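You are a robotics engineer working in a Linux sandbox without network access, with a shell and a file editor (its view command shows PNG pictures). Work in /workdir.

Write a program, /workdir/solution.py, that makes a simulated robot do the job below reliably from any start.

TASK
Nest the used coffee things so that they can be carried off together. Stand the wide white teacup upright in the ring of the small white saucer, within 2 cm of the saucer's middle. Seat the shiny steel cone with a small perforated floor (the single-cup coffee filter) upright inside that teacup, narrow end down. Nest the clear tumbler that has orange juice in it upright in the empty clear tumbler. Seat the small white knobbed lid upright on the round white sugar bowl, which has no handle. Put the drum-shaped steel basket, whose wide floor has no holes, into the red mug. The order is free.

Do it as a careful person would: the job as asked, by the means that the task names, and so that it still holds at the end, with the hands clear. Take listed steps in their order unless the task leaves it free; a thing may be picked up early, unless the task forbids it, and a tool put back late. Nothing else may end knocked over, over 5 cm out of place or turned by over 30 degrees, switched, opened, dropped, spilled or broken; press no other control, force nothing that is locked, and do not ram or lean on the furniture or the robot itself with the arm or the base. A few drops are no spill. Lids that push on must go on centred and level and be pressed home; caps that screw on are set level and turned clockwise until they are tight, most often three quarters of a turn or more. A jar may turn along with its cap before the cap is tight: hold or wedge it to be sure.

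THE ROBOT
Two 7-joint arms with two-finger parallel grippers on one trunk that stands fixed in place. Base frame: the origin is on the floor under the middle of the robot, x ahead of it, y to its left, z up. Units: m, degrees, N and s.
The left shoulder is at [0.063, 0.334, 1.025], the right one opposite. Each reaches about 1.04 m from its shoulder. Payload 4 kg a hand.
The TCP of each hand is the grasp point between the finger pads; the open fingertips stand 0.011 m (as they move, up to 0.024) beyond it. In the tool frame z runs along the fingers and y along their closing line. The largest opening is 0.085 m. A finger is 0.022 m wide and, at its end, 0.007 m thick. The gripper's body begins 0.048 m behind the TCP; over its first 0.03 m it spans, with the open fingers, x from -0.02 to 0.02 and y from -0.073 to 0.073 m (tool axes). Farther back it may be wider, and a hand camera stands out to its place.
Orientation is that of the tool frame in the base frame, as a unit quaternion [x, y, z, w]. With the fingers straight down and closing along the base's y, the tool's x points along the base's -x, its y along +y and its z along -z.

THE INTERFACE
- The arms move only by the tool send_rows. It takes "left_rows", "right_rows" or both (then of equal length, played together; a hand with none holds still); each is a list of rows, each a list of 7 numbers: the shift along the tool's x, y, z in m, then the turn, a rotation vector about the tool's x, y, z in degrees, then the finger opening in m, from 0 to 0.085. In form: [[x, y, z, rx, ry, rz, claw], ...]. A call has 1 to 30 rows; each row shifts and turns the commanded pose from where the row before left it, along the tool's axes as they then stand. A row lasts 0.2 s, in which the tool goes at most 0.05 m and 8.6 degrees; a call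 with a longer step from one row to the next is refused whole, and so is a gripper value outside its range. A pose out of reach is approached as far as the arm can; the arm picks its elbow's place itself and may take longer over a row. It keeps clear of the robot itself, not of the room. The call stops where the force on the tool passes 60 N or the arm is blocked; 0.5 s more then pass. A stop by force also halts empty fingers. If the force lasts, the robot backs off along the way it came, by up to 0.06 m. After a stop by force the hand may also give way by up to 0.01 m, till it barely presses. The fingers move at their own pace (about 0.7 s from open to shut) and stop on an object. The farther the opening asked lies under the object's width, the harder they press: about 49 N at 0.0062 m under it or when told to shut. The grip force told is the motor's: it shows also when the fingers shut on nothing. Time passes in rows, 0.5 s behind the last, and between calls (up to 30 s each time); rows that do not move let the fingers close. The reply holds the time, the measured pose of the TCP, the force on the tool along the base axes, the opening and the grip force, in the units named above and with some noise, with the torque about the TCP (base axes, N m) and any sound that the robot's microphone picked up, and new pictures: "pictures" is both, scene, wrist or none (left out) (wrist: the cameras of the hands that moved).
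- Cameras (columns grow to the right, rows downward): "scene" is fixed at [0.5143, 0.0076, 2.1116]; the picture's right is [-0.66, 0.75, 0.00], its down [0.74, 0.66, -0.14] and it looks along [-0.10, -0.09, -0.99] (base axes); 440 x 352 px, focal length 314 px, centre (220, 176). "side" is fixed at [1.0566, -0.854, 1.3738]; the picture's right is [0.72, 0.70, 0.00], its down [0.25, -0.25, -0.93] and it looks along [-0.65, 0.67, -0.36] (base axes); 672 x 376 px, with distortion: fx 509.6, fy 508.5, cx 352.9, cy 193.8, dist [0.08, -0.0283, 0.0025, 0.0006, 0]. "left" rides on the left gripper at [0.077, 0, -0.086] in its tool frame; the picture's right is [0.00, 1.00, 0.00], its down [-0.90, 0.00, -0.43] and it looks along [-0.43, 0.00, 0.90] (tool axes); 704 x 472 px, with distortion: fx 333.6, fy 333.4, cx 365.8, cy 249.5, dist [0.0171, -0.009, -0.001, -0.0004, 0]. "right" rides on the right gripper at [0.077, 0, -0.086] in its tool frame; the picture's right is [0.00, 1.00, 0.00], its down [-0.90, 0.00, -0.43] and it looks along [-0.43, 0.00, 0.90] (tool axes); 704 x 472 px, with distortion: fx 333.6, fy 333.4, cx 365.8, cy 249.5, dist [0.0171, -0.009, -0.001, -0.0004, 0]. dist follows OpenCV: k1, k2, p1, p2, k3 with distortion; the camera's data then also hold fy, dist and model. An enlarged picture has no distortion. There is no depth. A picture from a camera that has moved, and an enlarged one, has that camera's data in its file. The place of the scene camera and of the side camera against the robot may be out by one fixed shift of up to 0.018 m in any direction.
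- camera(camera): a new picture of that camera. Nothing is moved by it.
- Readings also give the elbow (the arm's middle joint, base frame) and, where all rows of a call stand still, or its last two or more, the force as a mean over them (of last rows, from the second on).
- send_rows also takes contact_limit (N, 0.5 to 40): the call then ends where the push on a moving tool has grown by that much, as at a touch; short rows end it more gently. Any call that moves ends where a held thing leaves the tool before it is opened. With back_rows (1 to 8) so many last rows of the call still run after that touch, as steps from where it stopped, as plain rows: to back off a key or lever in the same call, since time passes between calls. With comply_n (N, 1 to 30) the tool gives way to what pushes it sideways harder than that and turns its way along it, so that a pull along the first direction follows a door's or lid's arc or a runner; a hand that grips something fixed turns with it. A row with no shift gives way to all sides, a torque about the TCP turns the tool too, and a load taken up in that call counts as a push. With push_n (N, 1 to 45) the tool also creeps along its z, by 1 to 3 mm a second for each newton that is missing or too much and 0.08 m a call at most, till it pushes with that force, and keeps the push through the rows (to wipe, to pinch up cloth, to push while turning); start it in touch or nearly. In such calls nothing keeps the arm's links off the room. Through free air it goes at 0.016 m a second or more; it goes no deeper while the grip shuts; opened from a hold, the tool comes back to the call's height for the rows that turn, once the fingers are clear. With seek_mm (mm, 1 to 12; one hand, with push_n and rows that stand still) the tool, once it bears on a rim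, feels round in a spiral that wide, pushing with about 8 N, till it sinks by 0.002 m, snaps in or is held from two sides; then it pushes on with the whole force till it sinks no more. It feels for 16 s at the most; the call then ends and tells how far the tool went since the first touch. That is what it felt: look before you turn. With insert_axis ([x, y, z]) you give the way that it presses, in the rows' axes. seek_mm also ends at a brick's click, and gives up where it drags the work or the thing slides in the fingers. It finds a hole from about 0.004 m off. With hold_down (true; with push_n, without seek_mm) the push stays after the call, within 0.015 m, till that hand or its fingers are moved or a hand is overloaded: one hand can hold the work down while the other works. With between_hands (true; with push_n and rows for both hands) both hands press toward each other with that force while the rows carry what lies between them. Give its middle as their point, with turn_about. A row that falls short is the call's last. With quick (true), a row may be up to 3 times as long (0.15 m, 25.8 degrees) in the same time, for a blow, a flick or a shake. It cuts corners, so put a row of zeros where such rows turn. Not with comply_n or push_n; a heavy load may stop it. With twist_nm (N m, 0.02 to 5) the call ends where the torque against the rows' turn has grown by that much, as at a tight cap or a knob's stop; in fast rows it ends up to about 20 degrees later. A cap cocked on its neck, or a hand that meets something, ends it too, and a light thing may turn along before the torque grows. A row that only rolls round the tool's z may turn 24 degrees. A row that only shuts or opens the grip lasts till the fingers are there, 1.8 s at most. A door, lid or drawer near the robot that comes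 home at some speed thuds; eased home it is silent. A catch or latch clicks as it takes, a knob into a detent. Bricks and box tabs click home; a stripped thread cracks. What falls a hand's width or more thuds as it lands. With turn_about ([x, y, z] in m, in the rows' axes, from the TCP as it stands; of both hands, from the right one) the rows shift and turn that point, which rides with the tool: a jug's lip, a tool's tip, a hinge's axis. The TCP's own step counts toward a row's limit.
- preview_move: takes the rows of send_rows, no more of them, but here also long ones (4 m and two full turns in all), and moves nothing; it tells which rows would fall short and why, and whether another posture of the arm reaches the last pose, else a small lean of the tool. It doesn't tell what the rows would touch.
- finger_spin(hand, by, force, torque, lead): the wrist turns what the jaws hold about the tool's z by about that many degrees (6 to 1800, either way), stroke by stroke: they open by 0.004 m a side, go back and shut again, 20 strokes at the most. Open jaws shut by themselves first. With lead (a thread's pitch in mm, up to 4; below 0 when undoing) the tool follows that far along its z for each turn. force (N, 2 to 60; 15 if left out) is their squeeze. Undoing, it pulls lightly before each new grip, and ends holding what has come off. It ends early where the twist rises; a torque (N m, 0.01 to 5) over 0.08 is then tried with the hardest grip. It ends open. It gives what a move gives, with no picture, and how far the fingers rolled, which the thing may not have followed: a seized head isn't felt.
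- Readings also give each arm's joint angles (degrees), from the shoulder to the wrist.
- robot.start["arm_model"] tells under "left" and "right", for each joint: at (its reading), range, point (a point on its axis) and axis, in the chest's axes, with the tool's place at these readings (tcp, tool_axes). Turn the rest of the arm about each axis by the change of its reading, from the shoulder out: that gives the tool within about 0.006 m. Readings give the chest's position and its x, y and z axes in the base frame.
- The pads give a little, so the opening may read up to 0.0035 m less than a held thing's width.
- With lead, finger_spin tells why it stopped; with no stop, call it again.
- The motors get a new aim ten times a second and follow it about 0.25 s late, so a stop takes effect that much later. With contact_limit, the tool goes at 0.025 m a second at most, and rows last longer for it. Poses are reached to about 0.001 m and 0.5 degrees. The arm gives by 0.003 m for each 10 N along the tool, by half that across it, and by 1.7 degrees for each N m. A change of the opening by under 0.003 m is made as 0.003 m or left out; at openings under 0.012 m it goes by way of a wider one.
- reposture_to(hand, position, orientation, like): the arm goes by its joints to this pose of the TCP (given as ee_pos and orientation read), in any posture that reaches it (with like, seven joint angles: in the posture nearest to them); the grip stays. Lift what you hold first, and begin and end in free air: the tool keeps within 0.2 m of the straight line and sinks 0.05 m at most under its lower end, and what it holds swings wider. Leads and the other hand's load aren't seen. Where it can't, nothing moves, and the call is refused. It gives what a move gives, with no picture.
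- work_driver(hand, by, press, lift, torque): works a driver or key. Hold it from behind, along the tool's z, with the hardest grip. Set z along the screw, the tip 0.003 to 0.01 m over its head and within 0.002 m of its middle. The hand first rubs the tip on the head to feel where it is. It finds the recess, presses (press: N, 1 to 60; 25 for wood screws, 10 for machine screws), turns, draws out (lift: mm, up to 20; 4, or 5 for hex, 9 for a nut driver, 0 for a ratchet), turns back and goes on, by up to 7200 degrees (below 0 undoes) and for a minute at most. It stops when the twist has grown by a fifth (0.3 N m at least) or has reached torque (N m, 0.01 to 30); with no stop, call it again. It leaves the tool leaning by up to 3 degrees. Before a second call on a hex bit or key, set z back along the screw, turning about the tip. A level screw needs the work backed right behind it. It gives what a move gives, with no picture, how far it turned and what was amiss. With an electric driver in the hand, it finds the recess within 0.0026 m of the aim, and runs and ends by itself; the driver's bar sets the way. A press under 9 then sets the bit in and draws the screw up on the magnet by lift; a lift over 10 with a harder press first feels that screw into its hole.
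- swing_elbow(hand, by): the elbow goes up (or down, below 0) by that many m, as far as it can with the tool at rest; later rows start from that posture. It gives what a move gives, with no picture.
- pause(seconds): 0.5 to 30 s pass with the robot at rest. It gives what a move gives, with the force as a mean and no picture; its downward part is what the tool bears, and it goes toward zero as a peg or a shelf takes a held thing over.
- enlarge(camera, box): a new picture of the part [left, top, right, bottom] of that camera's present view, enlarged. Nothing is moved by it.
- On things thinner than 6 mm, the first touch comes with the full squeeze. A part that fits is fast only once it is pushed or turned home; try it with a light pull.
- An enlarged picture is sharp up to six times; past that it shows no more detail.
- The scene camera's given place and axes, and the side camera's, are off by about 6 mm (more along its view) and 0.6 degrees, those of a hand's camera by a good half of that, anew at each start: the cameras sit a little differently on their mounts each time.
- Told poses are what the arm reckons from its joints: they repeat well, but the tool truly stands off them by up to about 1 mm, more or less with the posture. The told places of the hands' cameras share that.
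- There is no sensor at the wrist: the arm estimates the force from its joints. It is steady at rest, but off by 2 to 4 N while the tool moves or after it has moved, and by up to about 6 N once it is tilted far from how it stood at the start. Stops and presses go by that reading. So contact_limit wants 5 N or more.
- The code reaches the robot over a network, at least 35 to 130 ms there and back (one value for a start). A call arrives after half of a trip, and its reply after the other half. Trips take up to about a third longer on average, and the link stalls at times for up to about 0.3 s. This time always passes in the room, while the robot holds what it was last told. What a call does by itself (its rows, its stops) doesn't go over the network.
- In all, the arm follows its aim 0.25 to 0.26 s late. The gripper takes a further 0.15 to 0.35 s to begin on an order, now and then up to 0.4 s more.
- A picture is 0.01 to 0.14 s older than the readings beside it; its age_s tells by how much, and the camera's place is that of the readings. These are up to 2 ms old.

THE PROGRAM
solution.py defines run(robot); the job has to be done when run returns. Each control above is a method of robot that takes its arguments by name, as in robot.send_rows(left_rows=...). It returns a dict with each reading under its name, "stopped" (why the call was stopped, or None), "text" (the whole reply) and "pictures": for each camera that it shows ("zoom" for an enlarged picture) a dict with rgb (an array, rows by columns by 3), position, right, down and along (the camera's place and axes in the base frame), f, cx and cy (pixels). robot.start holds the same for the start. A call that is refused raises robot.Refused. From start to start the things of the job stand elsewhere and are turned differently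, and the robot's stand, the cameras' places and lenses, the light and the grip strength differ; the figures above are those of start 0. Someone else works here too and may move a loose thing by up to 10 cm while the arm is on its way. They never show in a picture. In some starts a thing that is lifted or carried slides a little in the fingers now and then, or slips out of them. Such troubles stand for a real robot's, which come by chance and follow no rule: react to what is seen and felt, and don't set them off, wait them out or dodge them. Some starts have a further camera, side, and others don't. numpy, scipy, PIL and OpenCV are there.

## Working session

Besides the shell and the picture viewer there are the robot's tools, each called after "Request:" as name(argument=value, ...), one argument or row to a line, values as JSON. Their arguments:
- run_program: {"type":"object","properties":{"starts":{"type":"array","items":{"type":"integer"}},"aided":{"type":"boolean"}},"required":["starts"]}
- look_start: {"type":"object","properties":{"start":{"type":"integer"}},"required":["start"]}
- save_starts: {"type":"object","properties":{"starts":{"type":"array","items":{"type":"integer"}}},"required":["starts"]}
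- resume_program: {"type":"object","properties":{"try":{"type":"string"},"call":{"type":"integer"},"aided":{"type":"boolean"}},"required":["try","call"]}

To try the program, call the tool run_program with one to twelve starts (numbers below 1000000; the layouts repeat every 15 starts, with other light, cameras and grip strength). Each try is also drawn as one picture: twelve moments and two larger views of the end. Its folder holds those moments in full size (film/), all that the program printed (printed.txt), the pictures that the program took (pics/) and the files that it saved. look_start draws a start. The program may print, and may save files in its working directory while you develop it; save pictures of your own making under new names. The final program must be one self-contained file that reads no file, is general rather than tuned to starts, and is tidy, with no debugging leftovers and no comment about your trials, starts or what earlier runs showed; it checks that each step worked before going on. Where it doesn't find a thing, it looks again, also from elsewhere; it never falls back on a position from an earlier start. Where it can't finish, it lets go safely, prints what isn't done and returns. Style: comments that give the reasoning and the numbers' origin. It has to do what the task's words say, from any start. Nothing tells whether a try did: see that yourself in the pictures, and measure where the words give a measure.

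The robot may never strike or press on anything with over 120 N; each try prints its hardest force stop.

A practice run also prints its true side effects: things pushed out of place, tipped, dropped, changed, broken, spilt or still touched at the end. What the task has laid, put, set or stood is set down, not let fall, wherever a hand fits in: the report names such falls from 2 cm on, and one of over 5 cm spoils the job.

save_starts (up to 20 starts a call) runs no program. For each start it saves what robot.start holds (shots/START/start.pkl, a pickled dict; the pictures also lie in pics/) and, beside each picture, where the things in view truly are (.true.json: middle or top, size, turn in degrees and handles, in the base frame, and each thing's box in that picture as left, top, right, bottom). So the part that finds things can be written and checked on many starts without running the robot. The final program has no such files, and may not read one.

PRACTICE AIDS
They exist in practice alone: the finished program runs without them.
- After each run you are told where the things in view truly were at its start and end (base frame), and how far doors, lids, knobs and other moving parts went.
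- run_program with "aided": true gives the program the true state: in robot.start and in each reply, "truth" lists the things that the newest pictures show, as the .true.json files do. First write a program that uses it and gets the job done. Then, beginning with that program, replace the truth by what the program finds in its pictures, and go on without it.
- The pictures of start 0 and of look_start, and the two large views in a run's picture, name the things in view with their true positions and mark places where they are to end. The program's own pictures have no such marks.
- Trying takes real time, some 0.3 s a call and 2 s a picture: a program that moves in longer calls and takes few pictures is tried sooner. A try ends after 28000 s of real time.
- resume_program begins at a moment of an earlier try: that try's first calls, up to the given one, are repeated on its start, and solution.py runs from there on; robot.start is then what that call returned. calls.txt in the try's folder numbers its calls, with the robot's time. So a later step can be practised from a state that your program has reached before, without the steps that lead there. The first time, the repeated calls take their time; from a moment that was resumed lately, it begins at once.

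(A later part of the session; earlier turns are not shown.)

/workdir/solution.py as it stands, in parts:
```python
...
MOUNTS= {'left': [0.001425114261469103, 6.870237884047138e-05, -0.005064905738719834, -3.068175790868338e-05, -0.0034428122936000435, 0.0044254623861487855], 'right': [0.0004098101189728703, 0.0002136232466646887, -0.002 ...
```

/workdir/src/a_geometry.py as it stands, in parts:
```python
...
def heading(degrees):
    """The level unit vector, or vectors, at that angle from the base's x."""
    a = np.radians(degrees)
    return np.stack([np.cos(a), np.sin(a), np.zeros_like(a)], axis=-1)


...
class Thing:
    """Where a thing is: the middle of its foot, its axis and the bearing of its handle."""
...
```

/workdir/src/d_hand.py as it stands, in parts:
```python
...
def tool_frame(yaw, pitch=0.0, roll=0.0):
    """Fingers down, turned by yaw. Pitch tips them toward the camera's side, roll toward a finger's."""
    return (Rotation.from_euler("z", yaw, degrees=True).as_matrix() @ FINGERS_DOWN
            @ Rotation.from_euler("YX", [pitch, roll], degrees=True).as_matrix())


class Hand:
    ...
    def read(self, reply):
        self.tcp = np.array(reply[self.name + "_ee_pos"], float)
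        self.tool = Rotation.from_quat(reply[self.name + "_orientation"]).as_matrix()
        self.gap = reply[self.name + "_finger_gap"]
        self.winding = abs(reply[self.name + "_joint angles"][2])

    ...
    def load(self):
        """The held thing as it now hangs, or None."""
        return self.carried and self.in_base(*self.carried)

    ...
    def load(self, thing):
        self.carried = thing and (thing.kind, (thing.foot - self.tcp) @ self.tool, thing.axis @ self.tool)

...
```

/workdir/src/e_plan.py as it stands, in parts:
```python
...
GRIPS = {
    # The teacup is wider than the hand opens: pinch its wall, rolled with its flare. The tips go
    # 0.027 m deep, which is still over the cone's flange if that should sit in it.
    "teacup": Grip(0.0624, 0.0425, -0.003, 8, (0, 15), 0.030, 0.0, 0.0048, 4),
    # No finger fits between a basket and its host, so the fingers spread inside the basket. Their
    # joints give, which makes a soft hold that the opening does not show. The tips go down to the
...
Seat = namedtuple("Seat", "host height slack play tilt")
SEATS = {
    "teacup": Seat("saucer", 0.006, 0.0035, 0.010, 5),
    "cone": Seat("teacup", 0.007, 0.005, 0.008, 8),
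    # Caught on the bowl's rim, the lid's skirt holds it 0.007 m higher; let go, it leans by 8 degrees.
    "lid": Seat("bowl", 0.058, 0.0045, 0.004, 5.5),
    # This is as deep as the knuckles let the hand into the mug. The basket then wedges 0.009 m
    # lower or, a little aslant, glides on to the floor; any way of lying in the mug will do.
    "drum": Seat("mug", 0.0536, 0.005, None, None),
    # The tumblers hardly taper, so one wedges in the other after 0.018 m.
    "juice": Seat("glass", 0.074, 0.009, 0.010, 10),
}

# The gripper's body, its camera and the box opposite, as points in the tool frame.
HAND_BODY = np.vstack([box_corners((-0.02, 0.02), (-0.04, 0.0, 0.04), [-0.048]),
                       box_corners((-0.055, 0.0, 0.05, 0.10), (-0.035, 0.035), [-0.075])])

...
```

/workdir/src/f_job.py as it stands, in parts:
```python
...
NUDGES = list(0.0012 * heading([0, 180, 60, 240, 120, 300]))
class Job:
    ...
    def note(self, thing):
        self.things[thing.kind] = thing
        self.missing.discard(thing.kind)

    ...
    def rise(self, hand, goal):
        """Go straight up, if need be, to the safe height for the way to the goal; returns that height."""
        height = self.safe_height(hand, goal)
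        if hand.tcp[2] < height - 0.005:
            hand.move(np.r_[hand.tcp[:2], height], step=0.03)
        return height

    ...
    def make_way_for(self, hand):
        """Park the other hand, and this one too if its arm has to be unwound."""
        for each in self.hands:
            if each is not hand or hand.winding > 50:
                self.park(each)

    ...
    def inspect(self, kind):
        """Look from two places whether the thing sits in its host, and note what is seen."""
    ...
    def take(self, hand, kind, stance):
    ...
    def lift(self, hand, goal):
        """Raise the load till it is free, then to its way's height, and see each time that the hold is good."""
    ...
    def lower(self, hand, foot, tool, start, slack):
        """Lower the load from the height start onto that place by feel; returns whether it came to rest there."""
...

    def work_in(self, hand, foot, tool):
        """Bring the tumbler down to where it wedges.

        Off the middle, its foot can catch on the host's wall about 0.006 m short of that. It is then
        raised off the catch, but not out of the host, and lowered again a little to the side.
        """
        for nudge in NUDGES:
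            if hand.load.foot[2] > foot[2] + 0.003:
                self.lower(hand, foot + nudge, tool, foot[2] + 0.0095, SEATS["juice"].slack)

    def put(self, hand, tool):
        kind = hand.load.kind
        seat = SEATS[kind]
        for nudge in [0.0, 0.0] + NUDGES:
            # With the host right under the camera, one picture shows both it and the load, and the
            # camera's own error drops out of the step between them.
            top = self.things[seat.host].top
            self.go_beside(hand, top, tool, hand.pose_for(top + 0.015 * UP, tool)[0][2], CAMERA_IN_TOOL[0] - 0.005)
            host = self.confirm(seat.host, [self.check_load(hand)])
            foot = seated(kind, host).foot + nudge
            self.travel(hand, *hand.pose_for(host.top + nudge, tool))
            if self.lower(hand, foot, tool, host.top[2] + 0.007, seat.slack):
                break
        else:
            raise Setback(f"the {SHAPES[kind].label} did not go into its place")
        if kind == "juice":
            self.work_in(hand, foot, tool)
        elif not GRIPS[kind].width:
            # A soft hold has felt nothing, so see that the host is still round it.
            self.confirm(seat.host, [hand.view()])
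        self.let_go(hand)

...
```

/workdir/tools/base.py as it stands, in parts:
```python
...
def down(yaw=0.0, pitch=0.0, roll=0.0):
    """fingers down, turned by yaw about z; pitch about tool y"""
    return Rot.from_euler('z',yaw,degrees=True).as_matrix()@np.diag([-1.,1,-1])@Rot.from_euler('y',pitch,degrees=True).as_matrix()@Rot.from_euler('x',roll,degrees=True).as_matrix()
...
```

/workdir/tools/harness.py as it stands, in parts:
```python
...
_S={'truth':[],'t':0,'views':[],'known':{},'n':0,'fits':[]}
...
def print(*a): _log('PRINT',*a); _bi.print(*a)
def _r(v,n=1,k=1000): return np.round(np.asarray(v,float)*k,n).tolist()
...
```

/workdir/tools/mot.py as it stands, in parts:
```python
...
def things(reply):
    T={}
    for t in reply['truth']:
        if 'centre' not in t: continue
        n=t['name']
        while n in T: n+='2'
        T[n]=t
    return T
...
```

```bash
cd /workdir && cat src/a_geometry.py src/b_vision.py
```

```text
"""Nest the used coffee things.

All nine things are round, so each is found by the circles that its edges draw in the pictures of
the hand cameras. Every move of a thing goes the same way: look, grip, lift, look at how it hangs,
look at its host, lower it by feel, let go, and look whether it sits. A step that fails is begun
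again from what is then seen. Units are m, degrees and N, in the base frame.
"""
from collections import namedtuple
from contextlib import suppress
from itertools import combinations, product

import cv2
import numpy as np
from scipy import ndimage
from scipy.spatial.transform import Rotation

UP = np.array([0.0, 0.0, 1.0])

# ---------------------------------------------------------------------------------------------
# The things
# ---------------------------------------------------------------------------------------------

# Sizes as triangulated from hand camera pictures. rings: (radius, height over the foot) of the
# circles that show as edges, the rim first. halves: for each ring, 1 if only its near half shows
# and -1 if only its far half. mouth: the radius of the opening through which a basket's lower
# rings show. handle: (reach from the axis, height of its top).
Shape = namedtuple("Shape", "label radius height rings halves mouth handle", defaults=[[0], None, None])
TUMBLER_RIM = [(0.0400, 0.0912), (0.0374, 0.0918)]
SHAPES = {
    "saucer": Shape("saucer", 0.075, 0.021, [(0.0747, 0.0200)]),
    "teacup": Shape("teacup", 0.044, 0.0624, [(0.0440, 0.0620), (0.0412, 0.0620)], handle=(0.069, 0.055)),
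    "bowl": Shape("sugar bowl", 0.0445, 0.065, [(0.0387, 0.0650), (0.0353, 0.0650), (0.0448, 0.0330)]),
    "lid": Shape("lid", 0.0395, 0.036, [(0.0390, 0.0095), (0.0095, 0.0320)]),
    "mug": Shape("red mug", 0.040, 0.095, [(0.0384, 0.0945), (0.0360, 0.0945)], handle=(0.077, 0.082)),
    "juice": Shape("tumbler with juice", 0.040, 0.092,
                   TUMBLER_RIM + [(0.0321, 0.0253), (0.0348, 0.0015)], halves=[0, 0, -1, 1]),
    "glass": Shape("empty tumbler", 0.040, 0.092, TUMBLER_RIM),
    "cone": Shape("cone filter", 0.0345, 0.026,
                  [(0.0340, 0.0260), (0.0297, 0.0255), (0.0283, 0.0155), (0.0195, 0.0080)], mouth=0.029),
    "drum": Shape("drum basket", 0.0345, 0.0234,
                  [(0.0343, 0.0235), (0.0293, 0.0230), (0.0260, 0.0030)], mouth=0.029),
}


def unit(v):
    return v / np.linalg.norm(v, axis=-1, keepdims=True)


def heading(degrees):
    """The level unit vector, or vectors, at that angle from the base's x."""
    a = np.radians(degrees)
    return np.stack([np.cos(a), np.sin(a), np.zeros_like(a)], axis=-1)


def bearing(v):
    return np.degrees(np.arctan2(v[1], v[0]))


def apart(a, b):
    """The distance as seen from above."""
    return np.linalg.norm((a - b)[..., :2], axis=-1)


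def turn_between(a, b):
    """The least rotation that brings direction a onto direction b."""
    return Rotation.align_vectors(b, a)[0].as_matrix()


class Thing:
    """Where a thing is: the middle of its foot, its axis and the bearing of its handle."""

    def __init__(self, kind, foot, axis=UP, handle=None):
        self.kind, self.shape = kind, SHAPES[kind]
        self.foot, self.axis, self.handle = np.array(foot, float), np.array(axis, float), handle

    def at(self, height):
        return self.foot + height * self.axis

    def shifted(self, by):
        return Thing(self.kind, self.foot + by, self.axis, self.handle)

    @property
    def top(self):
        return self.at(self.shape.height)

    @property
    def tilt(self):
        return np.degrees(np.arccos(min(1.0, self.axis[2])))


# ---------------------------------------------------------------------------------------------
# The hand's shape
# ---------------------------------------------------------------------------------------------

CAMERA_IN_TOOL = np.array([0.077, 0.0, -0.086])
OPEN = 0.085


def fingertip(gap):
    """How far the fingertips stand beyond the TCP: they swing on 0.057 m links, from 0.024 m
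    when nearly shut to 0.011 m when open."""
    return 0.024 - 0.0572 * (1 - np.sqrt(1 - ((gap - 0.012) / 0.1144) ** 2))


def box_corners(xs, ys, zs):
    return np.array(list(product(xs, ys, zs)))


def finger_parts(gap):
    """Both fingers as convex pieces (their corners in the tool frame): pad, knuckle and link."""
    end, inner = fingertip(gap), gap / 2
    sections = [box_corners((-0.011, 0.011), (inner, inner + 0.011), [end]),
                box_corners((-0.012, 0.012), (inner, inner + 0.014), [end - 0.033]),
                box_corners((-0.018, 0.018), (inner - 0.002, inner + 0.026), [end - 0.050]),
                box_corners((-0.020, 0.020), (0.005, 0.073), [-0.070])]
    return [np.vstack(pair) * [1, side, 1] for pair in zip(sections, sections[1:]) for side in (1, -1)]


# ---------------------------------------------------------------------------------------------
# Seeing
# ---------------------------------------------------------------------------------------------

class View:
    """A hand camera's picture, with its geometry and the directions of its edges."""

    def __init__(self, picture, hand, tcp, tool, gap, mount):
        self.rgb, self.hand = picture["rgb"], hand
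        self.matrix = np.array([[picture["f"], 0, picture["cx"]],
                                [0, picture.get("fy", picture["f"]), picture["cy"]], [0, 0, 1.0]])
        self.distortion = np.array(picture.get("dist", np.zeros(5)), float)
        self.told_place = np.array(picture["position"], float)
        self.told_axes = Rotation.from_matrix(
            np.column_stack([picture["right"], picture["down"], picture["along"]])).as_matrix()
        self.set_mount(mount)
        # In logarithms an edge is as strong in shade as in light; 16 levels keep the grain of
        # the darkest parts down.
        self.log = np.log(self.rgb.astype(np.float32) + 16)
        self.edges = edge_directions(self.log)
        self.free = np.ones(self.rgb.shape[:2], np.float32)
        for part in finger_parts(gap):
            self.hide(tcp + part @ tool.T)

    def set_mount(self, mount):
        """Correct the told pose by a shift and a turn (radians) in the camera's own axes."""
        self.place = self.told_place + self.told_axes @ mount[:3]
        self.axes = self.told_axes @ Rotation.from_rotvec(mount[3:]).as_matrix()

    def hide(self, points):
        """Leave out the part of the picture that the hull of these points covers."""
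        hull = cv2.convexHull(self.project(points).astype(np.int32))
        cv2.fillConvexPoly(self.free, hull, 0)
        cv2.polylines(self.free, [hull], True, 0, 6)

    def project(self, points):
        c = ((points - self.place) @ self.axes).astype(np.float32)
        # The lens model holds only near the picture, so far points are kept just outside of it.
        x, y = (np.clip(c[..., i] / np.maximum(c[..., 2], 1e-3), -1.6, 1.6) for i in (0, 1))
        k1, k2, p1, p2, k3 = self.distortion.tolist()
        (fx, _, cx), (_, fy, cy), _ = self.matrix.tolist()
        r2 = x * x + y * y
        k = 1 + r2 * (k1 + r2 * (k2 + r2 * k3))
        return np.stack([fx * (x * k + 2 * p1 * x * y + p2 * (r2 + 2 * x * x)) + cx,
                         fy * (y * k + 2 * p2 * x * y + p1 * (r2 + 2 * y * y)) + cy], axis=-1)

    def rays(self, pixels):
        flat = cv2.undistortPoints(np.array(pixels, float).reshape(-1, 1, 2), self.matrix, self.distortion)
        return np.column_stack([flat.reshape(-1, 2), np.ones(len(flat))])

    def sees(self, point):
        """Whether the point is in the picture and seen from less than 50 degrees off the plumb."""
        return unit(self.place - point)[2] > 0.64 and sample(self.free, self.project(point[None])) > 0.5

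    def along_edges(self, pixels, tangents):
        """For each pixel, how well an edge runs along the tangent (-1 to 1), and whether it is in view."""
        u, v = tangents[..., 0], tangents[..., 1]
        field, free = sample(self.edges, pixels), sample(self.free, pixels)
        return free * (field[..., 0] * (v * v - u * u) - field[..., 1] * 2 * u * v) / (u * u + v * v + 1e-9), free


def sample(image, pixels):
    values = cv2.remap(image, pixels.reshape(-1, pixels.shape[-2], 2), None, cv2.INTER_LINEAR)
    return values.reshape(pixels.shape[:-1] + image.shape[2:])


def edge_directions(image):
    """The direction across the edge at each pixel, as cosine and sine of twice its angle.

    Dividing by the contrast round about lets a faint rim count like a strong one, and still leaves
    a crest on the edge's middle. Slopes under 2 % a pixel are grain and fade out.
    """
    du, dv = cv2.Scharr(image, -1, 1, 0) / 32, cv2.Scharr(image, -1, 0, 1) / 32
    uu, vv, uv = (du * du).mean(2), (dv * dv).mean(2), (du * dv).mean(2)
    power = uu + vv
    scale = 0.7 * power + 0.3 * cv2.GaussianBlur(power, (0, 0), 2.0) + 0.02 ** 2
    return np.dstack([(uu - vv) / scale, 2 * uv / scale])


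def circles(rings, feet, axes, count=72):
    """Points on the rings for each pose: an array of poses by rings by count by 3."""
    first = unit(np.cross([0.0, 1.0, 0.0], axes))
    turn = heading(np.linspace(0, 360, count, endpoint=False))
    spokes = turn @ np.stack([first, np.cross(axes, first), axes], axis=1)
    radii, heights = np.array(rings).T[:, :, None, None]
    return feet[:, None, None] + radii * spokes[:, None] + heights * axes[:, None, None]


def showing(shape, points, axis, eye):
    """Which points of its rings the thing leaves in sight of the eye."""
    spokes, ways = points - points.mean(1, keepdims=True), eye - points
    if shape.mouth:
        # Follow each ray up to the plane of the mouth.
        depths = shape.height - np.array(shape.rings)[:, 1:]
        exits = spokes + ways * (depths / (ways @ axis))[..., None] - depths[..., None] * axis
        return (depths < 0.002) | (np.linalg.norm(exits, axis=-1) < shape.mouth)
    return np.array(shape.halves)[:, None] * (spokes * ways).sum(-1) >= 0


def ring_evidence(shape, feet, axes, views):
    """For each pose, how well the shape's rings lie on edges: about 0.7 for a match and 0 for granite."""
    points, total, seen = circles(shape.rings, feet, axes), 0.0, 0.0
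    for view in views:
        pixels = view.project(points)
        agree, free = view.along_edges(pixels, np.roll(pixels, 1, 2) - np.roll(pixels, -1, 2))
        # What the thing hides of itself is worked out for the first pose alone: the others lie near it.
        shown = showing(shape, points[0], axes[0], view.place)
        total, seen = total + (agree * shown).mean((1, 2)), seen + (free * shown).mean((1, 2))
    # The added fifth of a view keeps a short arc from scoring like a whole ring.
    return total / (seen + 0.2)


def fit(thing, views, shift, rise=0.0, tilt=0.0):
    """The pose near the thing's that fits the views best, and its evidence.

    shift, rise and tilt tell how far the pose may well be off. A cloud of poses is drawn, then
    drawn again round its best members, which copes with the side peaks that double edges make.
    """
    pivot = thing.shape.rings[0][1]
    spread = np.array([shift, shift, rise, np.radians(tilt), np.radians(tilt)])
    random = np.random.default_rng(0)
    size = 150 * 2 ** (np.count_nonzero(spread) - 2)

    def poses(steps):
        axes = unit(thing.axis + (steps * spread)[:, 3:] @ np.eye(3)[:2])
        return thing.at(pivot) + (steps * spread)[:, :3] - pivot * axes, axes

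    best = np.zeros((1, 5))
    steps = random.normal(size=(4 * size, 5))
    for _ in range(9):
        steps = np.vstack([best, steps * (spread > 0)])
        # The small pull toward the first guess settles what the picture leaves open.
        merit = ring_evidence(thing.shape, *poses(steps), views) - 0.004 * (steps ** 2).sum(1)
        best = steps[np.argsort(-merit)[:size // 12]]
        steps = best[random.integers(len(best), size=size)] + 0.7 * random.multivariate_normal(
            np.zeros(5), np.cov(best.T) + 1e-4 * np.eye(5), size)
    feet, axes = poses(best.mean(0, keepdims=True))
    return Thing(thing.kind, feet[0], axes[0], thing.handle), ring_evidence(thing.shape, feet, axes, views)[0]


def fit_held(thing, view, drop, tilt):
    """Like fit, for a thing that was gripped in this pose and may have slid down by up to that drop.

    One picture hardly tells near from small. The fingers centre the thing, so holding the fit to
    within a millimetre of their middle settles that.
    """
    return max((fit(thing.shifted(-depth * UP), [view], 0.0007, 0.003, tilt) for depth in np.arange(0, drop, 0.008)),
               key=lambda result: result[1])


def convincing(thing, evidence, share=1.0):
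    """Whether the evidence reaches that share of what tells the thing from granite and other things.

    In a survey, crockery and glass score over 0.65 and their likenesses under 0.5. Steel mirrors
    its surroundings, so it scores less: over 0.45, against 0.3.
    """
    return evidence > share * (0.37 if thing.shape.mouth else 0.52)
```

```bash
cd /workdir && cat src/c_search.py; cat tools/build.sh tools/mkexp.sh tools/exp_drum.py; ls tools runs | tail -80
```

```text
def calibrate(views):
    """Each camera's true place on its mount, and the counter's height, from the granite's speckle.

    A speck that two pictures show must come out at one point of the counter. The unknowns are held
    to the errors stated for this robot: 3 mm and 0.3 degrees for a mount, and a fraction of a
    millimetre for each posture of the arm. Returns (mounts, height), or None with too few specks.
    """
    sift = cv2.SIFT_create(nfeatures=2500, contrastThreshold=0.012, enable_precise_upscale=True)
    specks = []
    for view in views:
        # Vivid colour is cloth or crockery, which lies above the counter.
        stone = cv2.cvtColor(cv2.blur(view.rgb, (9, 9)), cv2.COLOR_RGB2HSV)[..., 1] < 170
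        keys, looks = sift.detectAndCompute(cv2.cvtColor(view.rgb, cv2.COLOR_RGB2GRAY),
                                            (stone * view.free).astype(np.uint8))
        specks.append((view.rays([key.pt for key in keys]), looks) if len(keys) > 1 else None)
    pairs, rays = [], []
    for a, b in combinations([i for i, found in enumerate(specks) if found], 2):
        matches = [first for first, second in cv2.BFMatcher().knnMatch(specks[a][1], specks[b][1], k=2)
                   if first.distance < 0.7 * second.distance]
        for match in sorted(matches, key=lambda m: m.distance)[:150]:
            pairs.append((a, b))
            rays.append((specks[a][0][match.queryIdx], specks[b][0][match.trainIdx]))
    if len(pairs) < 200:
        return None
    pairs, rays = np.array(pairs), np.array(rays)
    is_right = [int(view.hand == "right") for view in views]
    told_places = np.array([view.told_place for view in views])
    told_axes = np.array([view.told_axes for view in views])

    def misses(x):
        """In pixels. x holds the height, the two mounts and each view's own error."""
        fixes = x[1:13].reshape(2, 6)[is_right] + x[13:].reshape(-1, 6)
        places = (told_places + np.einsum("nij,nj->ni", told_axes, fixes[:, :3]))[pairs]
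        axes = (told_axes @ Rotation.from_rotvec(fixes[:, 3:]).as_matrix())[pairs]
        ways = np.einsum("nkij,nkj->nki", axes, rays)
        depths = (x[0] - places[..., 2]) / ways[..., 2]
        hits = places + ways * depths[..., None]
        return (hits[:, 0, :2] - hits[:, 1, :2]) / depths.mean(1, keepdims=True) * views[0].matrix[0, 0]

    def agreeing(x, pixels):
        return np.count_nonzero(np.linalg.norm(misses(x), axis=1) < pixels)

    prior = np.r_[np.inf, np.tile(np.repeat([0.003, 0.005], 3), 2),
                  np.tile(np.repeat([0.0004, 0.0007], 3), len(views))] ** -2.0
    x = max((np.r_[height, np.zeros(len(prior) - 1)] for height in np.arange(0.6, 1.1, 0.005)),
            key=lambda guess: agreeing(guess, 8))
    # Gauss-Newton steps, each less forgiving of false matches than the last.
    for noise in (8, 4, 2, 1, 0.5, 0.3, 0.3, 0.3):
        miss = misses(x)
        weights = np.repeat(1 / (noise ** 2 + (miss ** 2).sum(1)), 2)
        slopes = np.array([(misses(x + nudge) - miss).ravel() / 1e-6 for nudge in 1e-6 * np.eye(len(x))])
        x = x - np.linalg.solve((slopes * weights) @ slopes.T + np.diag(prior),
                                (slopes * weights) @ miss.ravel() + prior * x)
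    return ({"left": x[1:7], "right": x[7:13]}, x[0]) if agreeing(x, 1) >= 200 else None


def rim_candidates(shape, views, counter, middle, reach):
    """The likeliest places on the counter, within reach (x, y) of the middle, for that shape's rim."""
    cell, (radius, height) = 0.0015, shape.rings[0]
    x, y = (np.arange(m - r - radius, m + r + radius, cell) for m, r in zip(middle, reach))
    plane = np.stack([*np.meshgrid(x, y), np.full((len(y), len(x)), counter + height)], axis=-1)
    # Redrawn on the rim's plane, the rim is the same circle in every view, so the views add up.
    total = np.zeros(plane.shape, np.float32)
    for view in views:
        pixels = view.project(plane)
        free = cv2.erode(sample(view.free, pixels), None) * (unit(view.place - plane)[..., 2] > 0.64)
        total += np.dstack([edge_directions(sample(view.log, pixels)), np.ones_like(free)]) * free[..., None]
    half = int(radius / cell) + 3
    v, u = np.mgrid[-half:half + 1, -half:half + 1] * cell
    band = np.exp(-0.5 * ((np.hypot(u, v) - radius) / 0.001) ** 2)
    twice = 2 * np.arctan2(v, u)
    cosine, sine, seen = (cv2.filter2D(total[..., i], -1, band * wave / band.sum(), borderType=cv2.BORDER_CONSTANT)
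                          for i, wave in enumerate((np.cos(twice), np.sin(twice), 1.0)))
    score = (cosine + sine) / (seen + 0.5)
    peaks = (score == ndimage.maximum_filter(score, 21)) & (score > 0.2)
    return (plane[peaks] - height * UP)[np.argsort(-score[peaks])[:6]]


def colour_share(points, normals, views, test):
    """The share of these surface points, where they face a camera, whose colour passes the test."""
    passed = weight = 0.0
    for view in views:
        pixels = view.project(points)
        facing = sample(view.free, pixels) * np.maximum(0, (unit(view.place - points) * normals).sum(1))
        passed += (facing * test(*(sample(view.rgb, pixels).T + 10.0))).sum()
        weight += facing.sum()
    return passed / (weight + 1e-6)


def colours_fit(thing, views):
    """Mug and tumblers have rims of nearly one size, and the juice is as wide as a basket, so colour decides.

    On granite, red is under 1.5 times green and green under 1.5 times blue, whatever the light.
    """
    spokes = heading(np.arange(0, 360, 15))
    red = colour_share(thing.at(0.06) + 0.039 * spokes, spokes, views,
                       lambda r, g, b: (r > 1.5 * g) & (r * b > 1.15 * g * g))
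    orange = colour_share(thing.at(0.015) + 0.012 * spokes, UP, views,
                          lambda r, g, b: (r > 3 * b) & (g > 1.5 * b))
    if thing.kind == "mug":
        return red > 0.5
    return red < 0.5 and (orange > 0.5) == (thing.kind == "juice")


def handle_bearing(cup, views):
    """From above, the teacup's handle is a strap 0.01 m wide whose two edges run out from the wall."""
    reach, height = cup.shape.handle
    bearings = np.arange(0, 360, 3)
    out, across = heading(bearings)[:, None], heading(bearings + 90)[:, None]
    along = np.linspace(cup.shape.radius + 0.005, reach - 0.007, 8)[:, None]
    score = 0.0
    for view, side in product(views, (0.005, -0.005)):
        points = cup.at(height - 0.004) + along * out + side * across
        pixels = view.project(points)
        score += view.along_edges(pixels, view.project(points + 0.002 * out) - pixels)[0].sum(1)
    return bearings[np.argmax(ndimage.gaussian_filter1d(score, 1, mode="wrap"))]


def floor_is_bare(mug, view):
    """Whether a view from above shows the empty mug's floor.

    Its shaded edge is then less than half as bright as the white wall beside it (a step of over
    0.7 in logarithms). With a basket over it, the step is under 0.45.
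    """
    points = circles([(0.032, 0.007), (0.036, 0.007)], mug.foot[None], mug.axis[None])[0]
    floor, wall = np.median(sample(view.log, view.project(points)).mean(-1), axis=1)
    return wall - floor > 0.55


def search(kind, views, counter, middle, reach, others):
    """The thing of that kind that these views show upright on the counter, clear of the others, or None."""
    best, best_score = None, 0.0
    for foot in rim_candidates(SHAPES[kind], views, counter, middle, reach):
        near = [view for view in views if view.sees(foot + SHAPES[kind].height * UP)]
        if len(near) < 2 or any(apart(foot, other.foot) < other.shape.radius for other in others):
            continue
        thing, score = fit(Thing(kind, foot), near, 0.002)
        # The baskets share their flange: only the rings inside of it tell them apart.
        twin = {"cone": "drum", "drum": "cone"}.get(kind)
        if twin and fit(Thing(twin, foot), near, 0.002)[1] > score:
            continue
        if score > best_score and convincing(thing, score) and colours_fit(thing, near):
            best, best_score = thing, score
            if kind == "teacup":
                thing.handle = handle_bearing(thing, near)
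    return best
#!/bin/sh
cd /workdir; cat src/*.py > solution.py
[ "$1" = dev ] && cat tools/harness.py >> solution.py
python -c "import ast;ast.parse(open('/workdir/solution.py').read())" && wc -l solution.py
#!/bin/sh
# usage: mkexp.sh tail.py run
cd /workdir; tools/build.sh dev; cat $1 >> solution.py
python -c "
import pickle;D=pickle.load(open('runs/$2/dev.pkl','rb'));print('MOUNTS=',{k:v.tolist() for k,v in D['mounts'].items()},';COUNTER=',float(D['counter']))" >> solution.py

def play(hand,poses,**o):
    rows,place,axes=[],hand.tcp,hand.tool
    for p,a in poses:
        rows.append([*((p-place)@axes).tolist(),*Rotation.from_matrix(axes.T@a).as_rotvec(degrees=True).tolist(),float(hand.gap_asked)]); place,axes=p,a
    return hand.send(rows,**o)
def state():
    d=[t for t in _S['truth'] if t[0]=='drum'][0]; m=[t for t in _S['truth'] if t[0]=='mug'][0]
    return f"z{(d[1][2]-1.005+0.0117)*1000:.0f} t{d[2]} d{_r((d[1]-m[1])[:2],0)} mt{m[2]}",d,m
def flange_pose(hand,p,tool,tilt=0.0):
    tcp,tl=hand.pose_for(p-0.0234*UP,tool); R=Rotation.from_rotvec(tilt*tl[:,1],degrees=True).as_matrix()
    return p+R@(tcp-p),R@tl
def plain(hand,c,tool):
    hand.move(*flange_pose(hand,c+0.010*UP,tool),step=0.02); s=state()[0]
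    return s,hand.feel(*flange_pose(hand,c-0.008*UP,tool),step=0.003)
def helix(hand,c,tool):
    hand.move(*flange_pose(hand,c+0.003*UP,tool),step=0.01); s=state()[0]
    P=[flange_pose(hand,c+(0.003-0.0004*i)*UP+0.0015*heading(60*i),tool) for i in range(1,19)]+[flange_pose(hand,c-0.008*UP,tool)]
    return s,bool(play(hand,P,contact_limit=6))
def slant(hand,c,tool):
    low=unit(np.cross(tool[:,1],UP)); T=12
    low*= -np.sign((Rotation.from_rotvec(T*tool[:,1],degrees=True).as_matrix()@low)[2])
    hand.move(*flange_pose(hand,c+0.012*UP-0.002*low,tool,T),step=0.01); s=state()[0]
    P=[flange_pose(hand,c+z*UP+0.002*np.clip(-z/0.004,-1,1)*low,tool,T) for z in np.arange(0.010,-0.0101,-0.002)]+[flange_pose(hand,c-0.011*UP+0.001*low,tool,T/2),flange_pose(hand,c-0.011*UP,tool)]
    return s,bool(play(hand,P,contact_limit=6))
def _run0(robot):
    job=Job(robot); hand=job.hands[1]; job.counter=COUNTER
    for h in job.hands: h.mount=np.array(MOUNTS[h.name])
    job.make_way_for(hand); robot.camera(camera='scene')
    for f,r,a in TRIALS:
        _,d,m=state(); job.note(Thing('drum',np.r_[d[1][:2],COUNTER])); job.note(Thing('mug',np.r_[m[1][:2],COUNTER]))
        if d[2]>20 or d[1][2]>0.925: _log('TRIAL lost',state()[0]); return
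        stance=(150,0,1); tool=tool_frame(165); off=r*heading(a)
        job.take(hand,'drum',stance); top=job.things['mug'].top; job.lift(hand,top)
        job.go_beside(hand, top, tool, hand.pose_for(top + 0.015 * UP, tool)[0][2], 0.072)
        host=job.confirm('mug',[job.check_load(hand)],0.02)
        job.travel(hand,*hand.pose_for(host.top+off,tool))
        s,stop=globals()[f](hand,host.top+off,tool)
        _log('TRIAL',f,_r(off[:2]),s,'->',stop,state()[0])
        t=state()[1]; hand.move(hand.tcp+np.r_[0,0,0.0],step=0.005); hand.move(hand.tcp+0.045*UP,step=0.008)
        hand.carried=hand.gripped; tcp,tl=hand.pose_for(np.array([0.626,-0.219,COUNTER+0.002+0.0006*t[2]]),tool_frame(150)); job.travel(hand,tcp,tl); hand.move(tcp,tl,step=0.02); job.let_go(hand); job.rise(hand,hand.tcp); robot.camera(camera='scene')
TRIALS=[(f,0.002,a) for a in (0,180,90,270,45,225,135,315) for f in ('slant','plain')]
015_start45
015_start47
015_start49
015_start53
015_start54
015_start55
015_start56
015_start57
015_start58
015_start59
015_start60
015_start61
016_start60
017_start53
018_start53
019_start53
020_start53
021_start62
021_start63
021_start64
021_start65
021_start66
021_start67
021_start68
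021_start69
021_start70
021_start71
021_start72
021_start73
022_start72
023_start53
024_start68
025_start68
026_start67
027_start74
027_start75
027_start76
027_start80
027_start83
027_start87
028_start80
029_start80

tools:
base.py
bead.py
build.sh
cyc.sh
data.py
ends.py
essum.py
evalfit.py
evalhand.py
evalsearch.py
ex1.py
ex2.py
ex3.py
ex4.py
ex5.py
ex6.py
ex7.py
exp_drum.py
exp_hop.py
exp_ledge.py
exp_lid.py
exp_outer.py
exp_pinch.py
exp_pitch.py
exp_push.py
harness.py
inhand.py
lg.sh
load.py
mkexp.sh
mont.py
mot.py
prof.py
ringmap.py
survey9.py
vis.py
```

```bash
cd /workdir && rm -rf src_v3 && cp -r src src_v3 && python - <<'E'
import re
p='src/f_job.py'; s=open(p).read()
old=s[s.index('    def work_in('):s.index('    def put(self')]
new='''    def work_in(self, hand, foot, tool):
        """If the load has caught inside its host, bring it the rest of the way down.

        It is raised off the catch, but not out of the host, and lowered again a little to the side.
        """
        kind = hand.load.kind
        slack = SEATS[kind].slack
        for nudge in NUDGES:
            if hand.load.foot[2] > foot[2] + 0.003:
                # A soft hold gives away about half of a step to the side.
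                self.lower(hand, foot + nudge * (1 if GRIPS[kind].width else 2), tool, foot[2] + slack, slack)

'''
s=s.replace(old,new)
s=s.replace('''        if kind == "juice":
            self.work_in(hand, foot, tool)
        elif not GRIPS[kind].width:
''','''        if kind in ("drum", "juice"):
            self.work_in(hand, foot, tool)
        if not GRIPS[kind].width:
''')
open(p,'w').write(s)
p='src/e_plan.py'; s=open(p).read()
old=s[s.index('    # This is as deep as the knuckles'):s.index('}\n\n# The gripper')]
new='''    # This is as deep as the knuckles let the hand into the mug. The basket then wedges 0.009 m
    # lower or, a little aslant, glides on to the floor; any way of lying in the mug will do.
    # Its flange can catch on the mug's rim 0.018 m short, which the slack takes in.
    "drum": Seat("mug", 0.0536, 0.022, None, None),
    # The tumblers hardly taper, so one wedges in the other after 0.018 m. Off the middle, its foot
    # can catch on the wall 0.006 m short, which the slack takes in.
    "juice": Seat("glass", 0.074, 0.0095, 0.010, 10),
'''
s=s.replace(old,new)
open(p,'w').write(s)
E
cat tools/harness.py; cat runs/027_start80/calls.txt | sed -n 95,135p | cut -c1-160
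```

```text
# ======================= development harness =======================
import pickle as _pk, time as _tm, traceback as _tb, builtins as _bi, sys as _sys
_NAME={'teacup':'teacup','saucer':'saucer','single filter basket':'cone','blind filter basket':'drum','sugar bowl lid':'lid','sugar bowl':'bowl','tumbler':'glass','mug':'mug'}
_S={'truth':[],'t':0,'views':[],'known':{},'n':0,'fits':[]}
_LOG=open('log.txt','w')
def _log(*a): _LOG.write(f"[{_S['n']} {_S['t']:.1f}] "+' '.join(map(str,a))+'\n'); _LOG.flush()
def print(*a): _log('PRINT',*a); _bi.print(*a)
def _r(v,n=1,k=1000): return np.round(np.asarray(v,float)*k,n).tolist()
def _truth(T):
    out=[]
    for t in T or []:
        if 'centre' not in t or t['name'] not in _NAME: continue
        c=np.array(t['centre'],float);k=_NAME[t['name']]
        if k in('teacup','mug') and t.get('handles'):
            u=c[:2]-np.array(t['handles'][0][:2]);c[:2]+=u/np.linalg.norm(u)*(0.012 if k=='teacup' else 0.018)
        out.append((k,c,t['tilt'],t['foot_top_z']))
    return out
def _true(kind,p):
    L=[t for t in _S['truth'] if t[0]==kind.replace('juice','glass')]
    return min(L,key=lambda t:np.linalg.norm(t[1]-p)) if L else None
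class _Robot:
    def __init__(s,r): s.r=r; s.start=r.start; s.Refused=r.Refused; _S['truth']=_truth(r.start.get('truth')); _S['raw']=r.start.get('truth')
    def __getattr__(s,name):
        def call(**k):
            try: rep=getattr(s.r,name)(**k)
            except s.Refused as e: _log('REFUSED',name,str(e)[:200]); raise
            _S['n']+=1; _S['t']=rep.get('t',_S['t'])
            old=_S['truth']; _S['truth']=_truth(rep.get('truth')); _S['raw']=rep.get('truth')
            if name=='send_rows':
                h='left' if 'left_rows' in k else 'right'; rows=k[h+'_rows']; p=np.array(rep[h+'_ee_pos'])
                who=_sys._getframe(2).f_code.co_name+'<'+_sys._getframe(3).f_code.co_name
                ch=''
                for t in _S['truth']:
                    o=[q for q in old if q[0]==t[0]]
                    if o and min(np.linalg.norm(q[1]-t[1])+abs(q[2]-t[2])*0.001 for q in o)>0.0019: ch+=f" *{t[0]} {t[1].round(3).tolist()} tilt {t[2]} foot {t[3][0]}"
                extra=[l for l in rep['text'].split('\n') if 'sound' in l.lower() or 'heard' in l.lower()]
                _log(f"  {h[0]} {who} n={len(rows)} p={p.round(4).tolist()} gap={rep[h+'_finger_gap']} gf={rep[h+'_gripper_force']} F={rep[h+'_contact_force']} j={[int(a) for a in rep[h+'_joint angles']]}",('STOP '+rep['stopped'][:150]) if rep['stopped'] else '',ch,*extra)
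            elif name=='reposture_to': _log('REPOSTURE',k['hand'],rep[k['hand']+'_joint angles'],rep['stopped'])
            return rep
        return call
_view0=Hand.view
def _view(s,reply=None):
    reply=reply or s.robot.camera(camera=s.name)
    v=_view0(s,reply); v.idx=len(_S['views'])
    _S['views'].append(dict(pic=reply['pictures'][s.name],hand=s.name,tcp=s.tcp,tool=s.tool,gap=s.gap,truth=_S['raw'],carried=s.carried,call=_S['n'],who=_sys._getframe(1).f_code.co_name+'<'+_sys._getframe(2).f_code.co_name))
    return v
Hand.view=_view
def _wrap(f0):
    def g(thing,views,*a,**k):
        r,sc=f0(thing,views,*a,**k); views=views if isinstance(views,list) else [views]; who=_sys._getframe(1).f_code.co_name; up=_sys._getframe(2).f_code.co_name
        if who not in ('search','<genexpr>'):
            c=r.at(r.shape.height/2); t=_true(r.kind,c)
            _S['fits'].append(dict(who=who,up=up,kind=r.kind,views=[v.idx for v in views],foot0=thing.foot,axis0=thing.axis,foot=r.foot,axis=r.axis,score=sc,args=a,err=None if t is None else c-t[1],true_tilt=None if t is None else t[2]))
            _log(f"fit {who}<{up} {r.kind} v{[v.idx for v in views]} score {sc:.2f} moved {_r(c-thing.at(r.shape.height/2))} tilt {r.tilt:.1f}",'' if t is None else f"| err {_r(c-t[1])} true tilt {t[2]}")
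        return r,sc
    return g
fit=_wrap(fit); fit_held=_wrap(fit_held)
_lower0=Job.lower
def _lower(s,hand,foot,*a):
    r=_lower0(s,hand,foot,*a); _log('LOWER',hand.load.kind,_sys._getframe(1).f_code.co_name,r,_r(hand.load.foot-foot)); return r
Job.lower=_lower
_search0=search
def search(kind,views,*a):
    r=_search0(kind,views,*a)
    if r is None: _log('search',kind,'NONE',[v.idx for v in views])
    else:
        c=r.at(r.shape.height/2); t=_true(kind,c); _log('search',kind,r.foot.round(4).tolist(),r.handle,'' if t is None else f"err {_r(c-t[1])}")
    return r
_plan0=plan
def plan(hands,thing,*a):
    r=_plan0(hands,thing,*a); _log('PLAN',thing.kind,r[0].name,*r[1],r[0].angles(a[0].foot,r[2]).round()); return r
_run0=run
def run(robot):
    _j0=Job.__init__
    def _j(s,r): _j0(s,r); _S['job']=s
    Job.__init__=_j
    try: _run0(_Robot(robot))
    except Exception: _log(_tb.format_exc()); _bi.print(_tb.format_exc()[-600:])
    finally:
        j=_S['job']; _log('END',sorted(j.done),j.counter)
        _pk.dump(dict(views=_S['views'],fits=_S['fits'],mounts={h.name:h.mount for h in j.hands},counter=j.counter),open('dev.pkl','wb'))
95 168.2 s camera
96 170.3 s send_rows
97 171.6 s send_rows
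98 174.4 s send_rows
99 176.2 s send_rows
100 177.6 s send_rows
101 178.4 s send_rows
102 179.8 s send_rows
103 179.9 s camera
104 181.0 s send_rows
105 181.1 s camera
106 184.0 s send_rows
107 184.8 s send_rows
108 184.9 s camera
109 186.2 s send_rows
110 186.3 s camera
111 187.2 s send_rows
112 189.0 s send_rows
113 190.8 s send_rows
114 192.2 s send_rows
115 192.3 s camera
116 194.5 s send_rows
117 194.7 s camera
118 198.2 s send_rows
119 198.3 s camera
120 200.9 s send_rows
121 201.8 s send_rows
122 204.7 s send_rows
123 204.8 s camera
124 206.7 s send_rows
125 208.0 s send_rows
126 208.2 s camera
127 210.2 s send_rows
128 210.9 s send_rows
129 213.6 s send_rows
130 213.7 s camera
131 215.4 s send_rows
132 217.4 s send_rows
133 217.5 s camera
134 219.4 s send_rows
135 220.2 s send_rows
```

```bash
cd /workdir && cat > tools/exp_drum2.py <<'E'

import os as _os
def state():
    d=[t for t in _S['truth'] if t[0]=='drum'][0]; m=[t for t in _S['truth'] if t[0]=='mug'][0]
    return f"flange{(d[1][2]-1.005+0.0117)*1000:.0f} t{d[2]} d{_r((d[1]-m[1])[:2],0)} mt{m[2]}",d,m
def _run0(robot):
    job=Job(robot); job.counter=COUNTER
    for h in job.hands: h.mount=np.array(MOUNTS[h.name])
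    robot.camera(camera='scene'); _,d,m=state()
    job.note(Thing('drum',np.r_[d[1][:2],COUNTER])); job.note(Thing('mug',np.r_[m[1][:2],COUNTER]))
    job.things['mug'].handle=None
    g=np.random.default_rng(int.from_bytes(_os.urandom(4),'big')); off=g.uniform(0.0028,0.0045)*heading(g.uniform(0,360))
    print('OFFSET',_r(off))
    l0=Job.lower
    def lower(s,hand,foot,*a):
        r=l0(s,hand,foot+off,*a); print('lower',r,_r(hand.load.foot-foot),state()[0]); return r
    Job.lower=lower
    hand=job.hands[1]; job.make_way_for(hand); stance=(150,0,1); tool=tool_frame(165)
    job.take(hand,'drum',stance); job.lift(hand,job.things['mug'].top)
    c0=job.confirm
    job.confirm=lambda k,v,w=0.02:c0(k,v,w)
    job.put(hand,tool); job.rise(hand,hand.tcp); job.inspect('drum'); print('END',job.done,state()[0])
E
tools/mkexp.sh tools/exp_drum2.py 027_start80
```

```text
1128 solution.py
```

Request:
resume_program(
  try="027_start80",
  call=105,
  aided=true,
)

```text
start 80: the program ran to its end; ended at 214 s after 28 calls; force stops 0; side effects: none; picture: runs/030_start80/film.png
truly, at the start (base frame, m): teacup middle [0.444, 0.386, 0.941], turned -90.0 degrees; saucer middle [0.578, 0.157, 0.92], turned 5.0 degrees; single filter basket middle [0.432, 0.061, 0.923], turned -26.0 degrees; teacup top [0.444, 0.398, 0.917], turned -90.0 degrees; sugar bowl lid middle [0.46, -0.07, 0.928], turned -90.0 degrees; sugar bowl middle [0.584, -0.018, 0.942], turned -33.0 degrees; tumbler middle [0.519, -0.17, 0.956], turned 5.0 degrees; tumbler middle [0.477, -0.492, 0.956], turned 140.0 degrees; blind filter basket middle [0.626, -0.219, 0.922], turned -3.0 degrees; mug middle [0.55, -0.366, 0.957], turned 9.0 degrees
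truly, at the end (base frame, m): teacup middle [0.576, 0.143, 0.947], turned -105.0 degrees; saucer middle [0.578, 0.157, 0.92], turned 5.0 degrees; single filter basket middle [0.579, 0.154, 0.936], turned -26.0 degrees; teacup top [0.579, 0.155, 0.923], turned -105.0 degrees; sugar bowl lid middle [0.583, -0.018, 0.986], turned -60.0 degrees; sugar bowl middle [0.584, -0.018, 0.942], turned -33.0 degrees; tumbler middle [0.519, -0.17, 0.956], turned 5.0 degrees; tumbler middle [0.477, -0.492, 0.956], turned 140.0 degrees; blind filter basket middle [0.535, -0.37, 0.935], turned 1.0 degrees; mug middle [0.55, -0.366, 0.957], turned 9.0 degrees; grinder brush middle [0.677, 0.651, 0.92], turned -88.0 degrees; steel milk jug middle [0.76, -0.54, 0.965], turned 110.0 degrees
truly, parts that move: two-cup button slides from 0 (shut) to 2 (open) mm: -0 at the start, -0 to -0 on the way, -0 at the end; hot water button slides from 0 (shut) to 2 (open) mm: -0 at the start, -0 to -0 on the way, -0 at the end; one-cup button slides from 0 (shut) to 2 (open) mm: -0 at the start, -0 to -0 on the way, -0 at the end; power button slides from 0 (shut) to 2 (open) mm: -0 at the start, -0 to -0 on the way, -0 at the end; steam wand turns from 0 (shut) to 38 (open) degrees: -0 at the start, -0 to -0 on the way, -0 at the end; steam knob turns from 0 (shut) to 90 (open) degrees: 0 at the start, 0 to 0 on the way, 0 at the end
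OFFSET [2.8, -0.7, 0.0]
lower True [2.7, -0.3, 17.7] flange1 t7 d[5.0, -2.0] mt0
lower True [2.6, -0.9, 0.8] flange-58 t14 d[3.0, -1.0] mt0
END {'drum'} flange-58 t14 d[3.0, -1.0] mt0
```

Request:
resume_program(
  try="027_start80",
  call=105,
  aided=true,
)

```text
start 80: the program ran to its end; ended at 220 s after 34 calls; force stops 0; side effects: none; picture: runs/031_start80/film.png
truly, at the start (base frame, m): teacup middle [0.444, 0.386, 0.941], turned -90.0 degrees; saucer middle [0.578, 0.157, 0.92], turned 5.0 degrees; single filter basket middle [0.432, 0.061, 0.923], turned -26.0 degrees; teacup top [0.444, 0.398, 0.917], turned -90.0 degrees; sugar bowl lid middle [0.46, -0.07, 0.928], turned -90.0 degrees; sugar bowl middle [0.584, -0.018, 0.942], turned -33.0 degrees; tumbler middle [0.519, -0.17, 0.956], turned 5.0 degrees; tumbler middle [0.477, -0.492, 0.956], turned 140.0 degrees; blind filter basket middle [0.626, -0.219, 0.922], turned -3.0 degrees; mug middle [0.55, -0.366, 0.957], turned 9.0 degrees
truly, at the end (base frame, m): teacup middle [0.576, 0.143, 0.947], turned -105.0 degrees; saucer middle [0.578, 0.157, 0.92], turned 5.0 degrees; single filter basket middle [0.579, 0.154, 0.936], turned -26.0 degrees; teacup top [0.579, 0.155, 0.923], turned -105.0 degrees; sugar bowl lid middle [0.583, -0.018, 0.986], turned -60.0 degrees; sugar bowl middle [0.584, -0.018, 0.942], turned -33.0 degrees; tumbler middle [0.519, -0.17, 0.956], turned 5.0 degrees; tumbler middle [0.477, -0.492, 0.956], turned 140.0 degrees; blind filter basket middle [0.535, -0.369, 0.962], turned 11.0 degrees; mug middle [0.55, -0.366, 0.957], turned 9.0 degrees; grinder brush middle [0.677, 0.651, 0.92], turned -88.0 degrees; steel milk jug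 middle [0.76, -0.54, 0.965], turned 110.0 degrees
truly, parts that move: two-cup button slides from 0 (shut) to 2 (open) mm: -0 at the start, -0 to -0 on the way, -0 at the end; hot water button slides from 0 (shut) to 2 (open) mm: -0 at the start, -0 to -0 on the way, -0 at the end; one-cup button slides from 0 (shut) to 2 (open) mm: -0 at the start, -0 to -0 on the way, -0 at the end; power button slides from 0 (shut) to 2 (open) mm: -0 at the start, -0 to -0 on the way, -0 at the end; steam wand turns from 0 (shut) to 38 (open) degrees: -0 at the start, -0 to -0 on the way, -0 at the end; steam knob turns from 0 (shut) to 90 (open) degrees: 0 at the start, 0 to 0 on the way, 0 at the end
OFFSET [2.0, 2.8, 0.0]
lower True [2.6, 3.8, 18.5] flange1 t2 d[3.0, 3.0] mt0
lower True [1.8, 2.3, 18.4] flange1 t2 d[5.0, 1.0] mt0
lower True [2.2, 3.1, 18.4] flange1 t2 d[-0.0, 3.0] mt0
lower True [2.2, 2.6, 18.8] flange1 t2 d[4.0, 4.0] mt0
lower True [1.6, 2.8, 0.6] flange-18 t11 d[3.0, 0.0] mt0
END {'drum'} flange-31 t18 d[3.0, 0.0] mt0
```

Request:
resume_program(
  try="027_start80",
  call=105,
  aided=true,
)

```text
start 80: the program ran to its end; ended at 214 s after 28 calls; force stops 0; side effects: none; picture: runs/032_start80/film.png
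truly, at the start (base frame, m): teacup middle [0.444, 0.386, 0.941], turned -90.0 degrees; saucer middle [0.578, 0.157, 0.92], turned 5.0 degrees; single filter basket middle [0.432, 0.061, 0.923], turned -26.0 degrees; teacup top [0.444, 0.398, 0.917], turned -90.0 degrees; sugar bowl lid middle [0.46, -0.07, 0.928], turned -90.0 degrees; sugar bowl middle [0.584, -0.018, 0.942], turned -33.0 degrees; tumbler middle [0.519, -0.17, 0.956], turned 5.0 degrees; tumbler middle [0.477, -0.492, 0.956], turned 140.0 degrees; blind filter basket middle [0.626, -0.219, 0.922], turned -3.0 degrees; mug middle [0.55, -0.366, 0.957], turned 9.0 degrees
truly, at the end (base frame, m): teacup middle [0.576, 0.143, 0.947], turned -105.0 degrees; saucer middle [0.578, 0.157, 0.92], turned 5.0 degrees; single filter basket middle [0.579, 0.154, 0.936], turned -26.0 degrees; teacup top [0.579, 0.155, 0.923], turned -105.0 degrees; sugar bowl lid middle [0.583, -0.018, 0.986], turned -60.0 degrees; sugar bowl middle [0.584, -0.018, 0.942], turned -33.0 degrees; tumbler middle [0.519, -0.17, 0.956], turned 5.0 degrees; tumbler middle [0.477, -0.492, 0.956], turned 140.0 degrees; blind filter basket middle [0.533, -0.367, 0.935], turned 14.0 degrees; mug middle [0.549, -0.366, 0.957], turned 9.0 degrees; grinder brush middle [0.677, 0.651, 0.92], turned -88.0 degrees; steel milk jug middle [0.76, -0.54, 0.965], turned 110.0 degrees
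truly, parts that move: two-cup button slides from 0 (shut) to 2 (open) mm: -0 at the start, -0 to -0 on the way, -0 at the end; hot water button slides from 0 (shut) to 2 (open) mm: -0 at the start, -0 to -0 on the way, -0 at the end; one-cup button slides from 0 (shut) to 2 (open) mm: -0 at the start, -0 to -0 on the way, -0 at the end; power button slides from 0 (shut) to 2 (open) mm: -0 at the start, -0 to -0 on the way, -0 at the end; steam wand turns from 0 (shut) to 38 (open) degrees: -0 at the start, -0 to -0 on the way, -0 at the end; steam knob turns from 0 (shut) to 90 (open) degrees: 0 at the start, 0 to 0 on the way, 0 at the end
OFFSET [-3.5, 2.0, 0.0]
lower True [-3.4, 2.0, 19.0] flange3 t6 d[-4.0, 2.0] mt0
lower True [-3.8, 1.8, 0.1] flange-58 t14 d[2.0, 2.0] mt0
END {'drum'} flange-58 t14 d[2.0, 2.0] mt0
```

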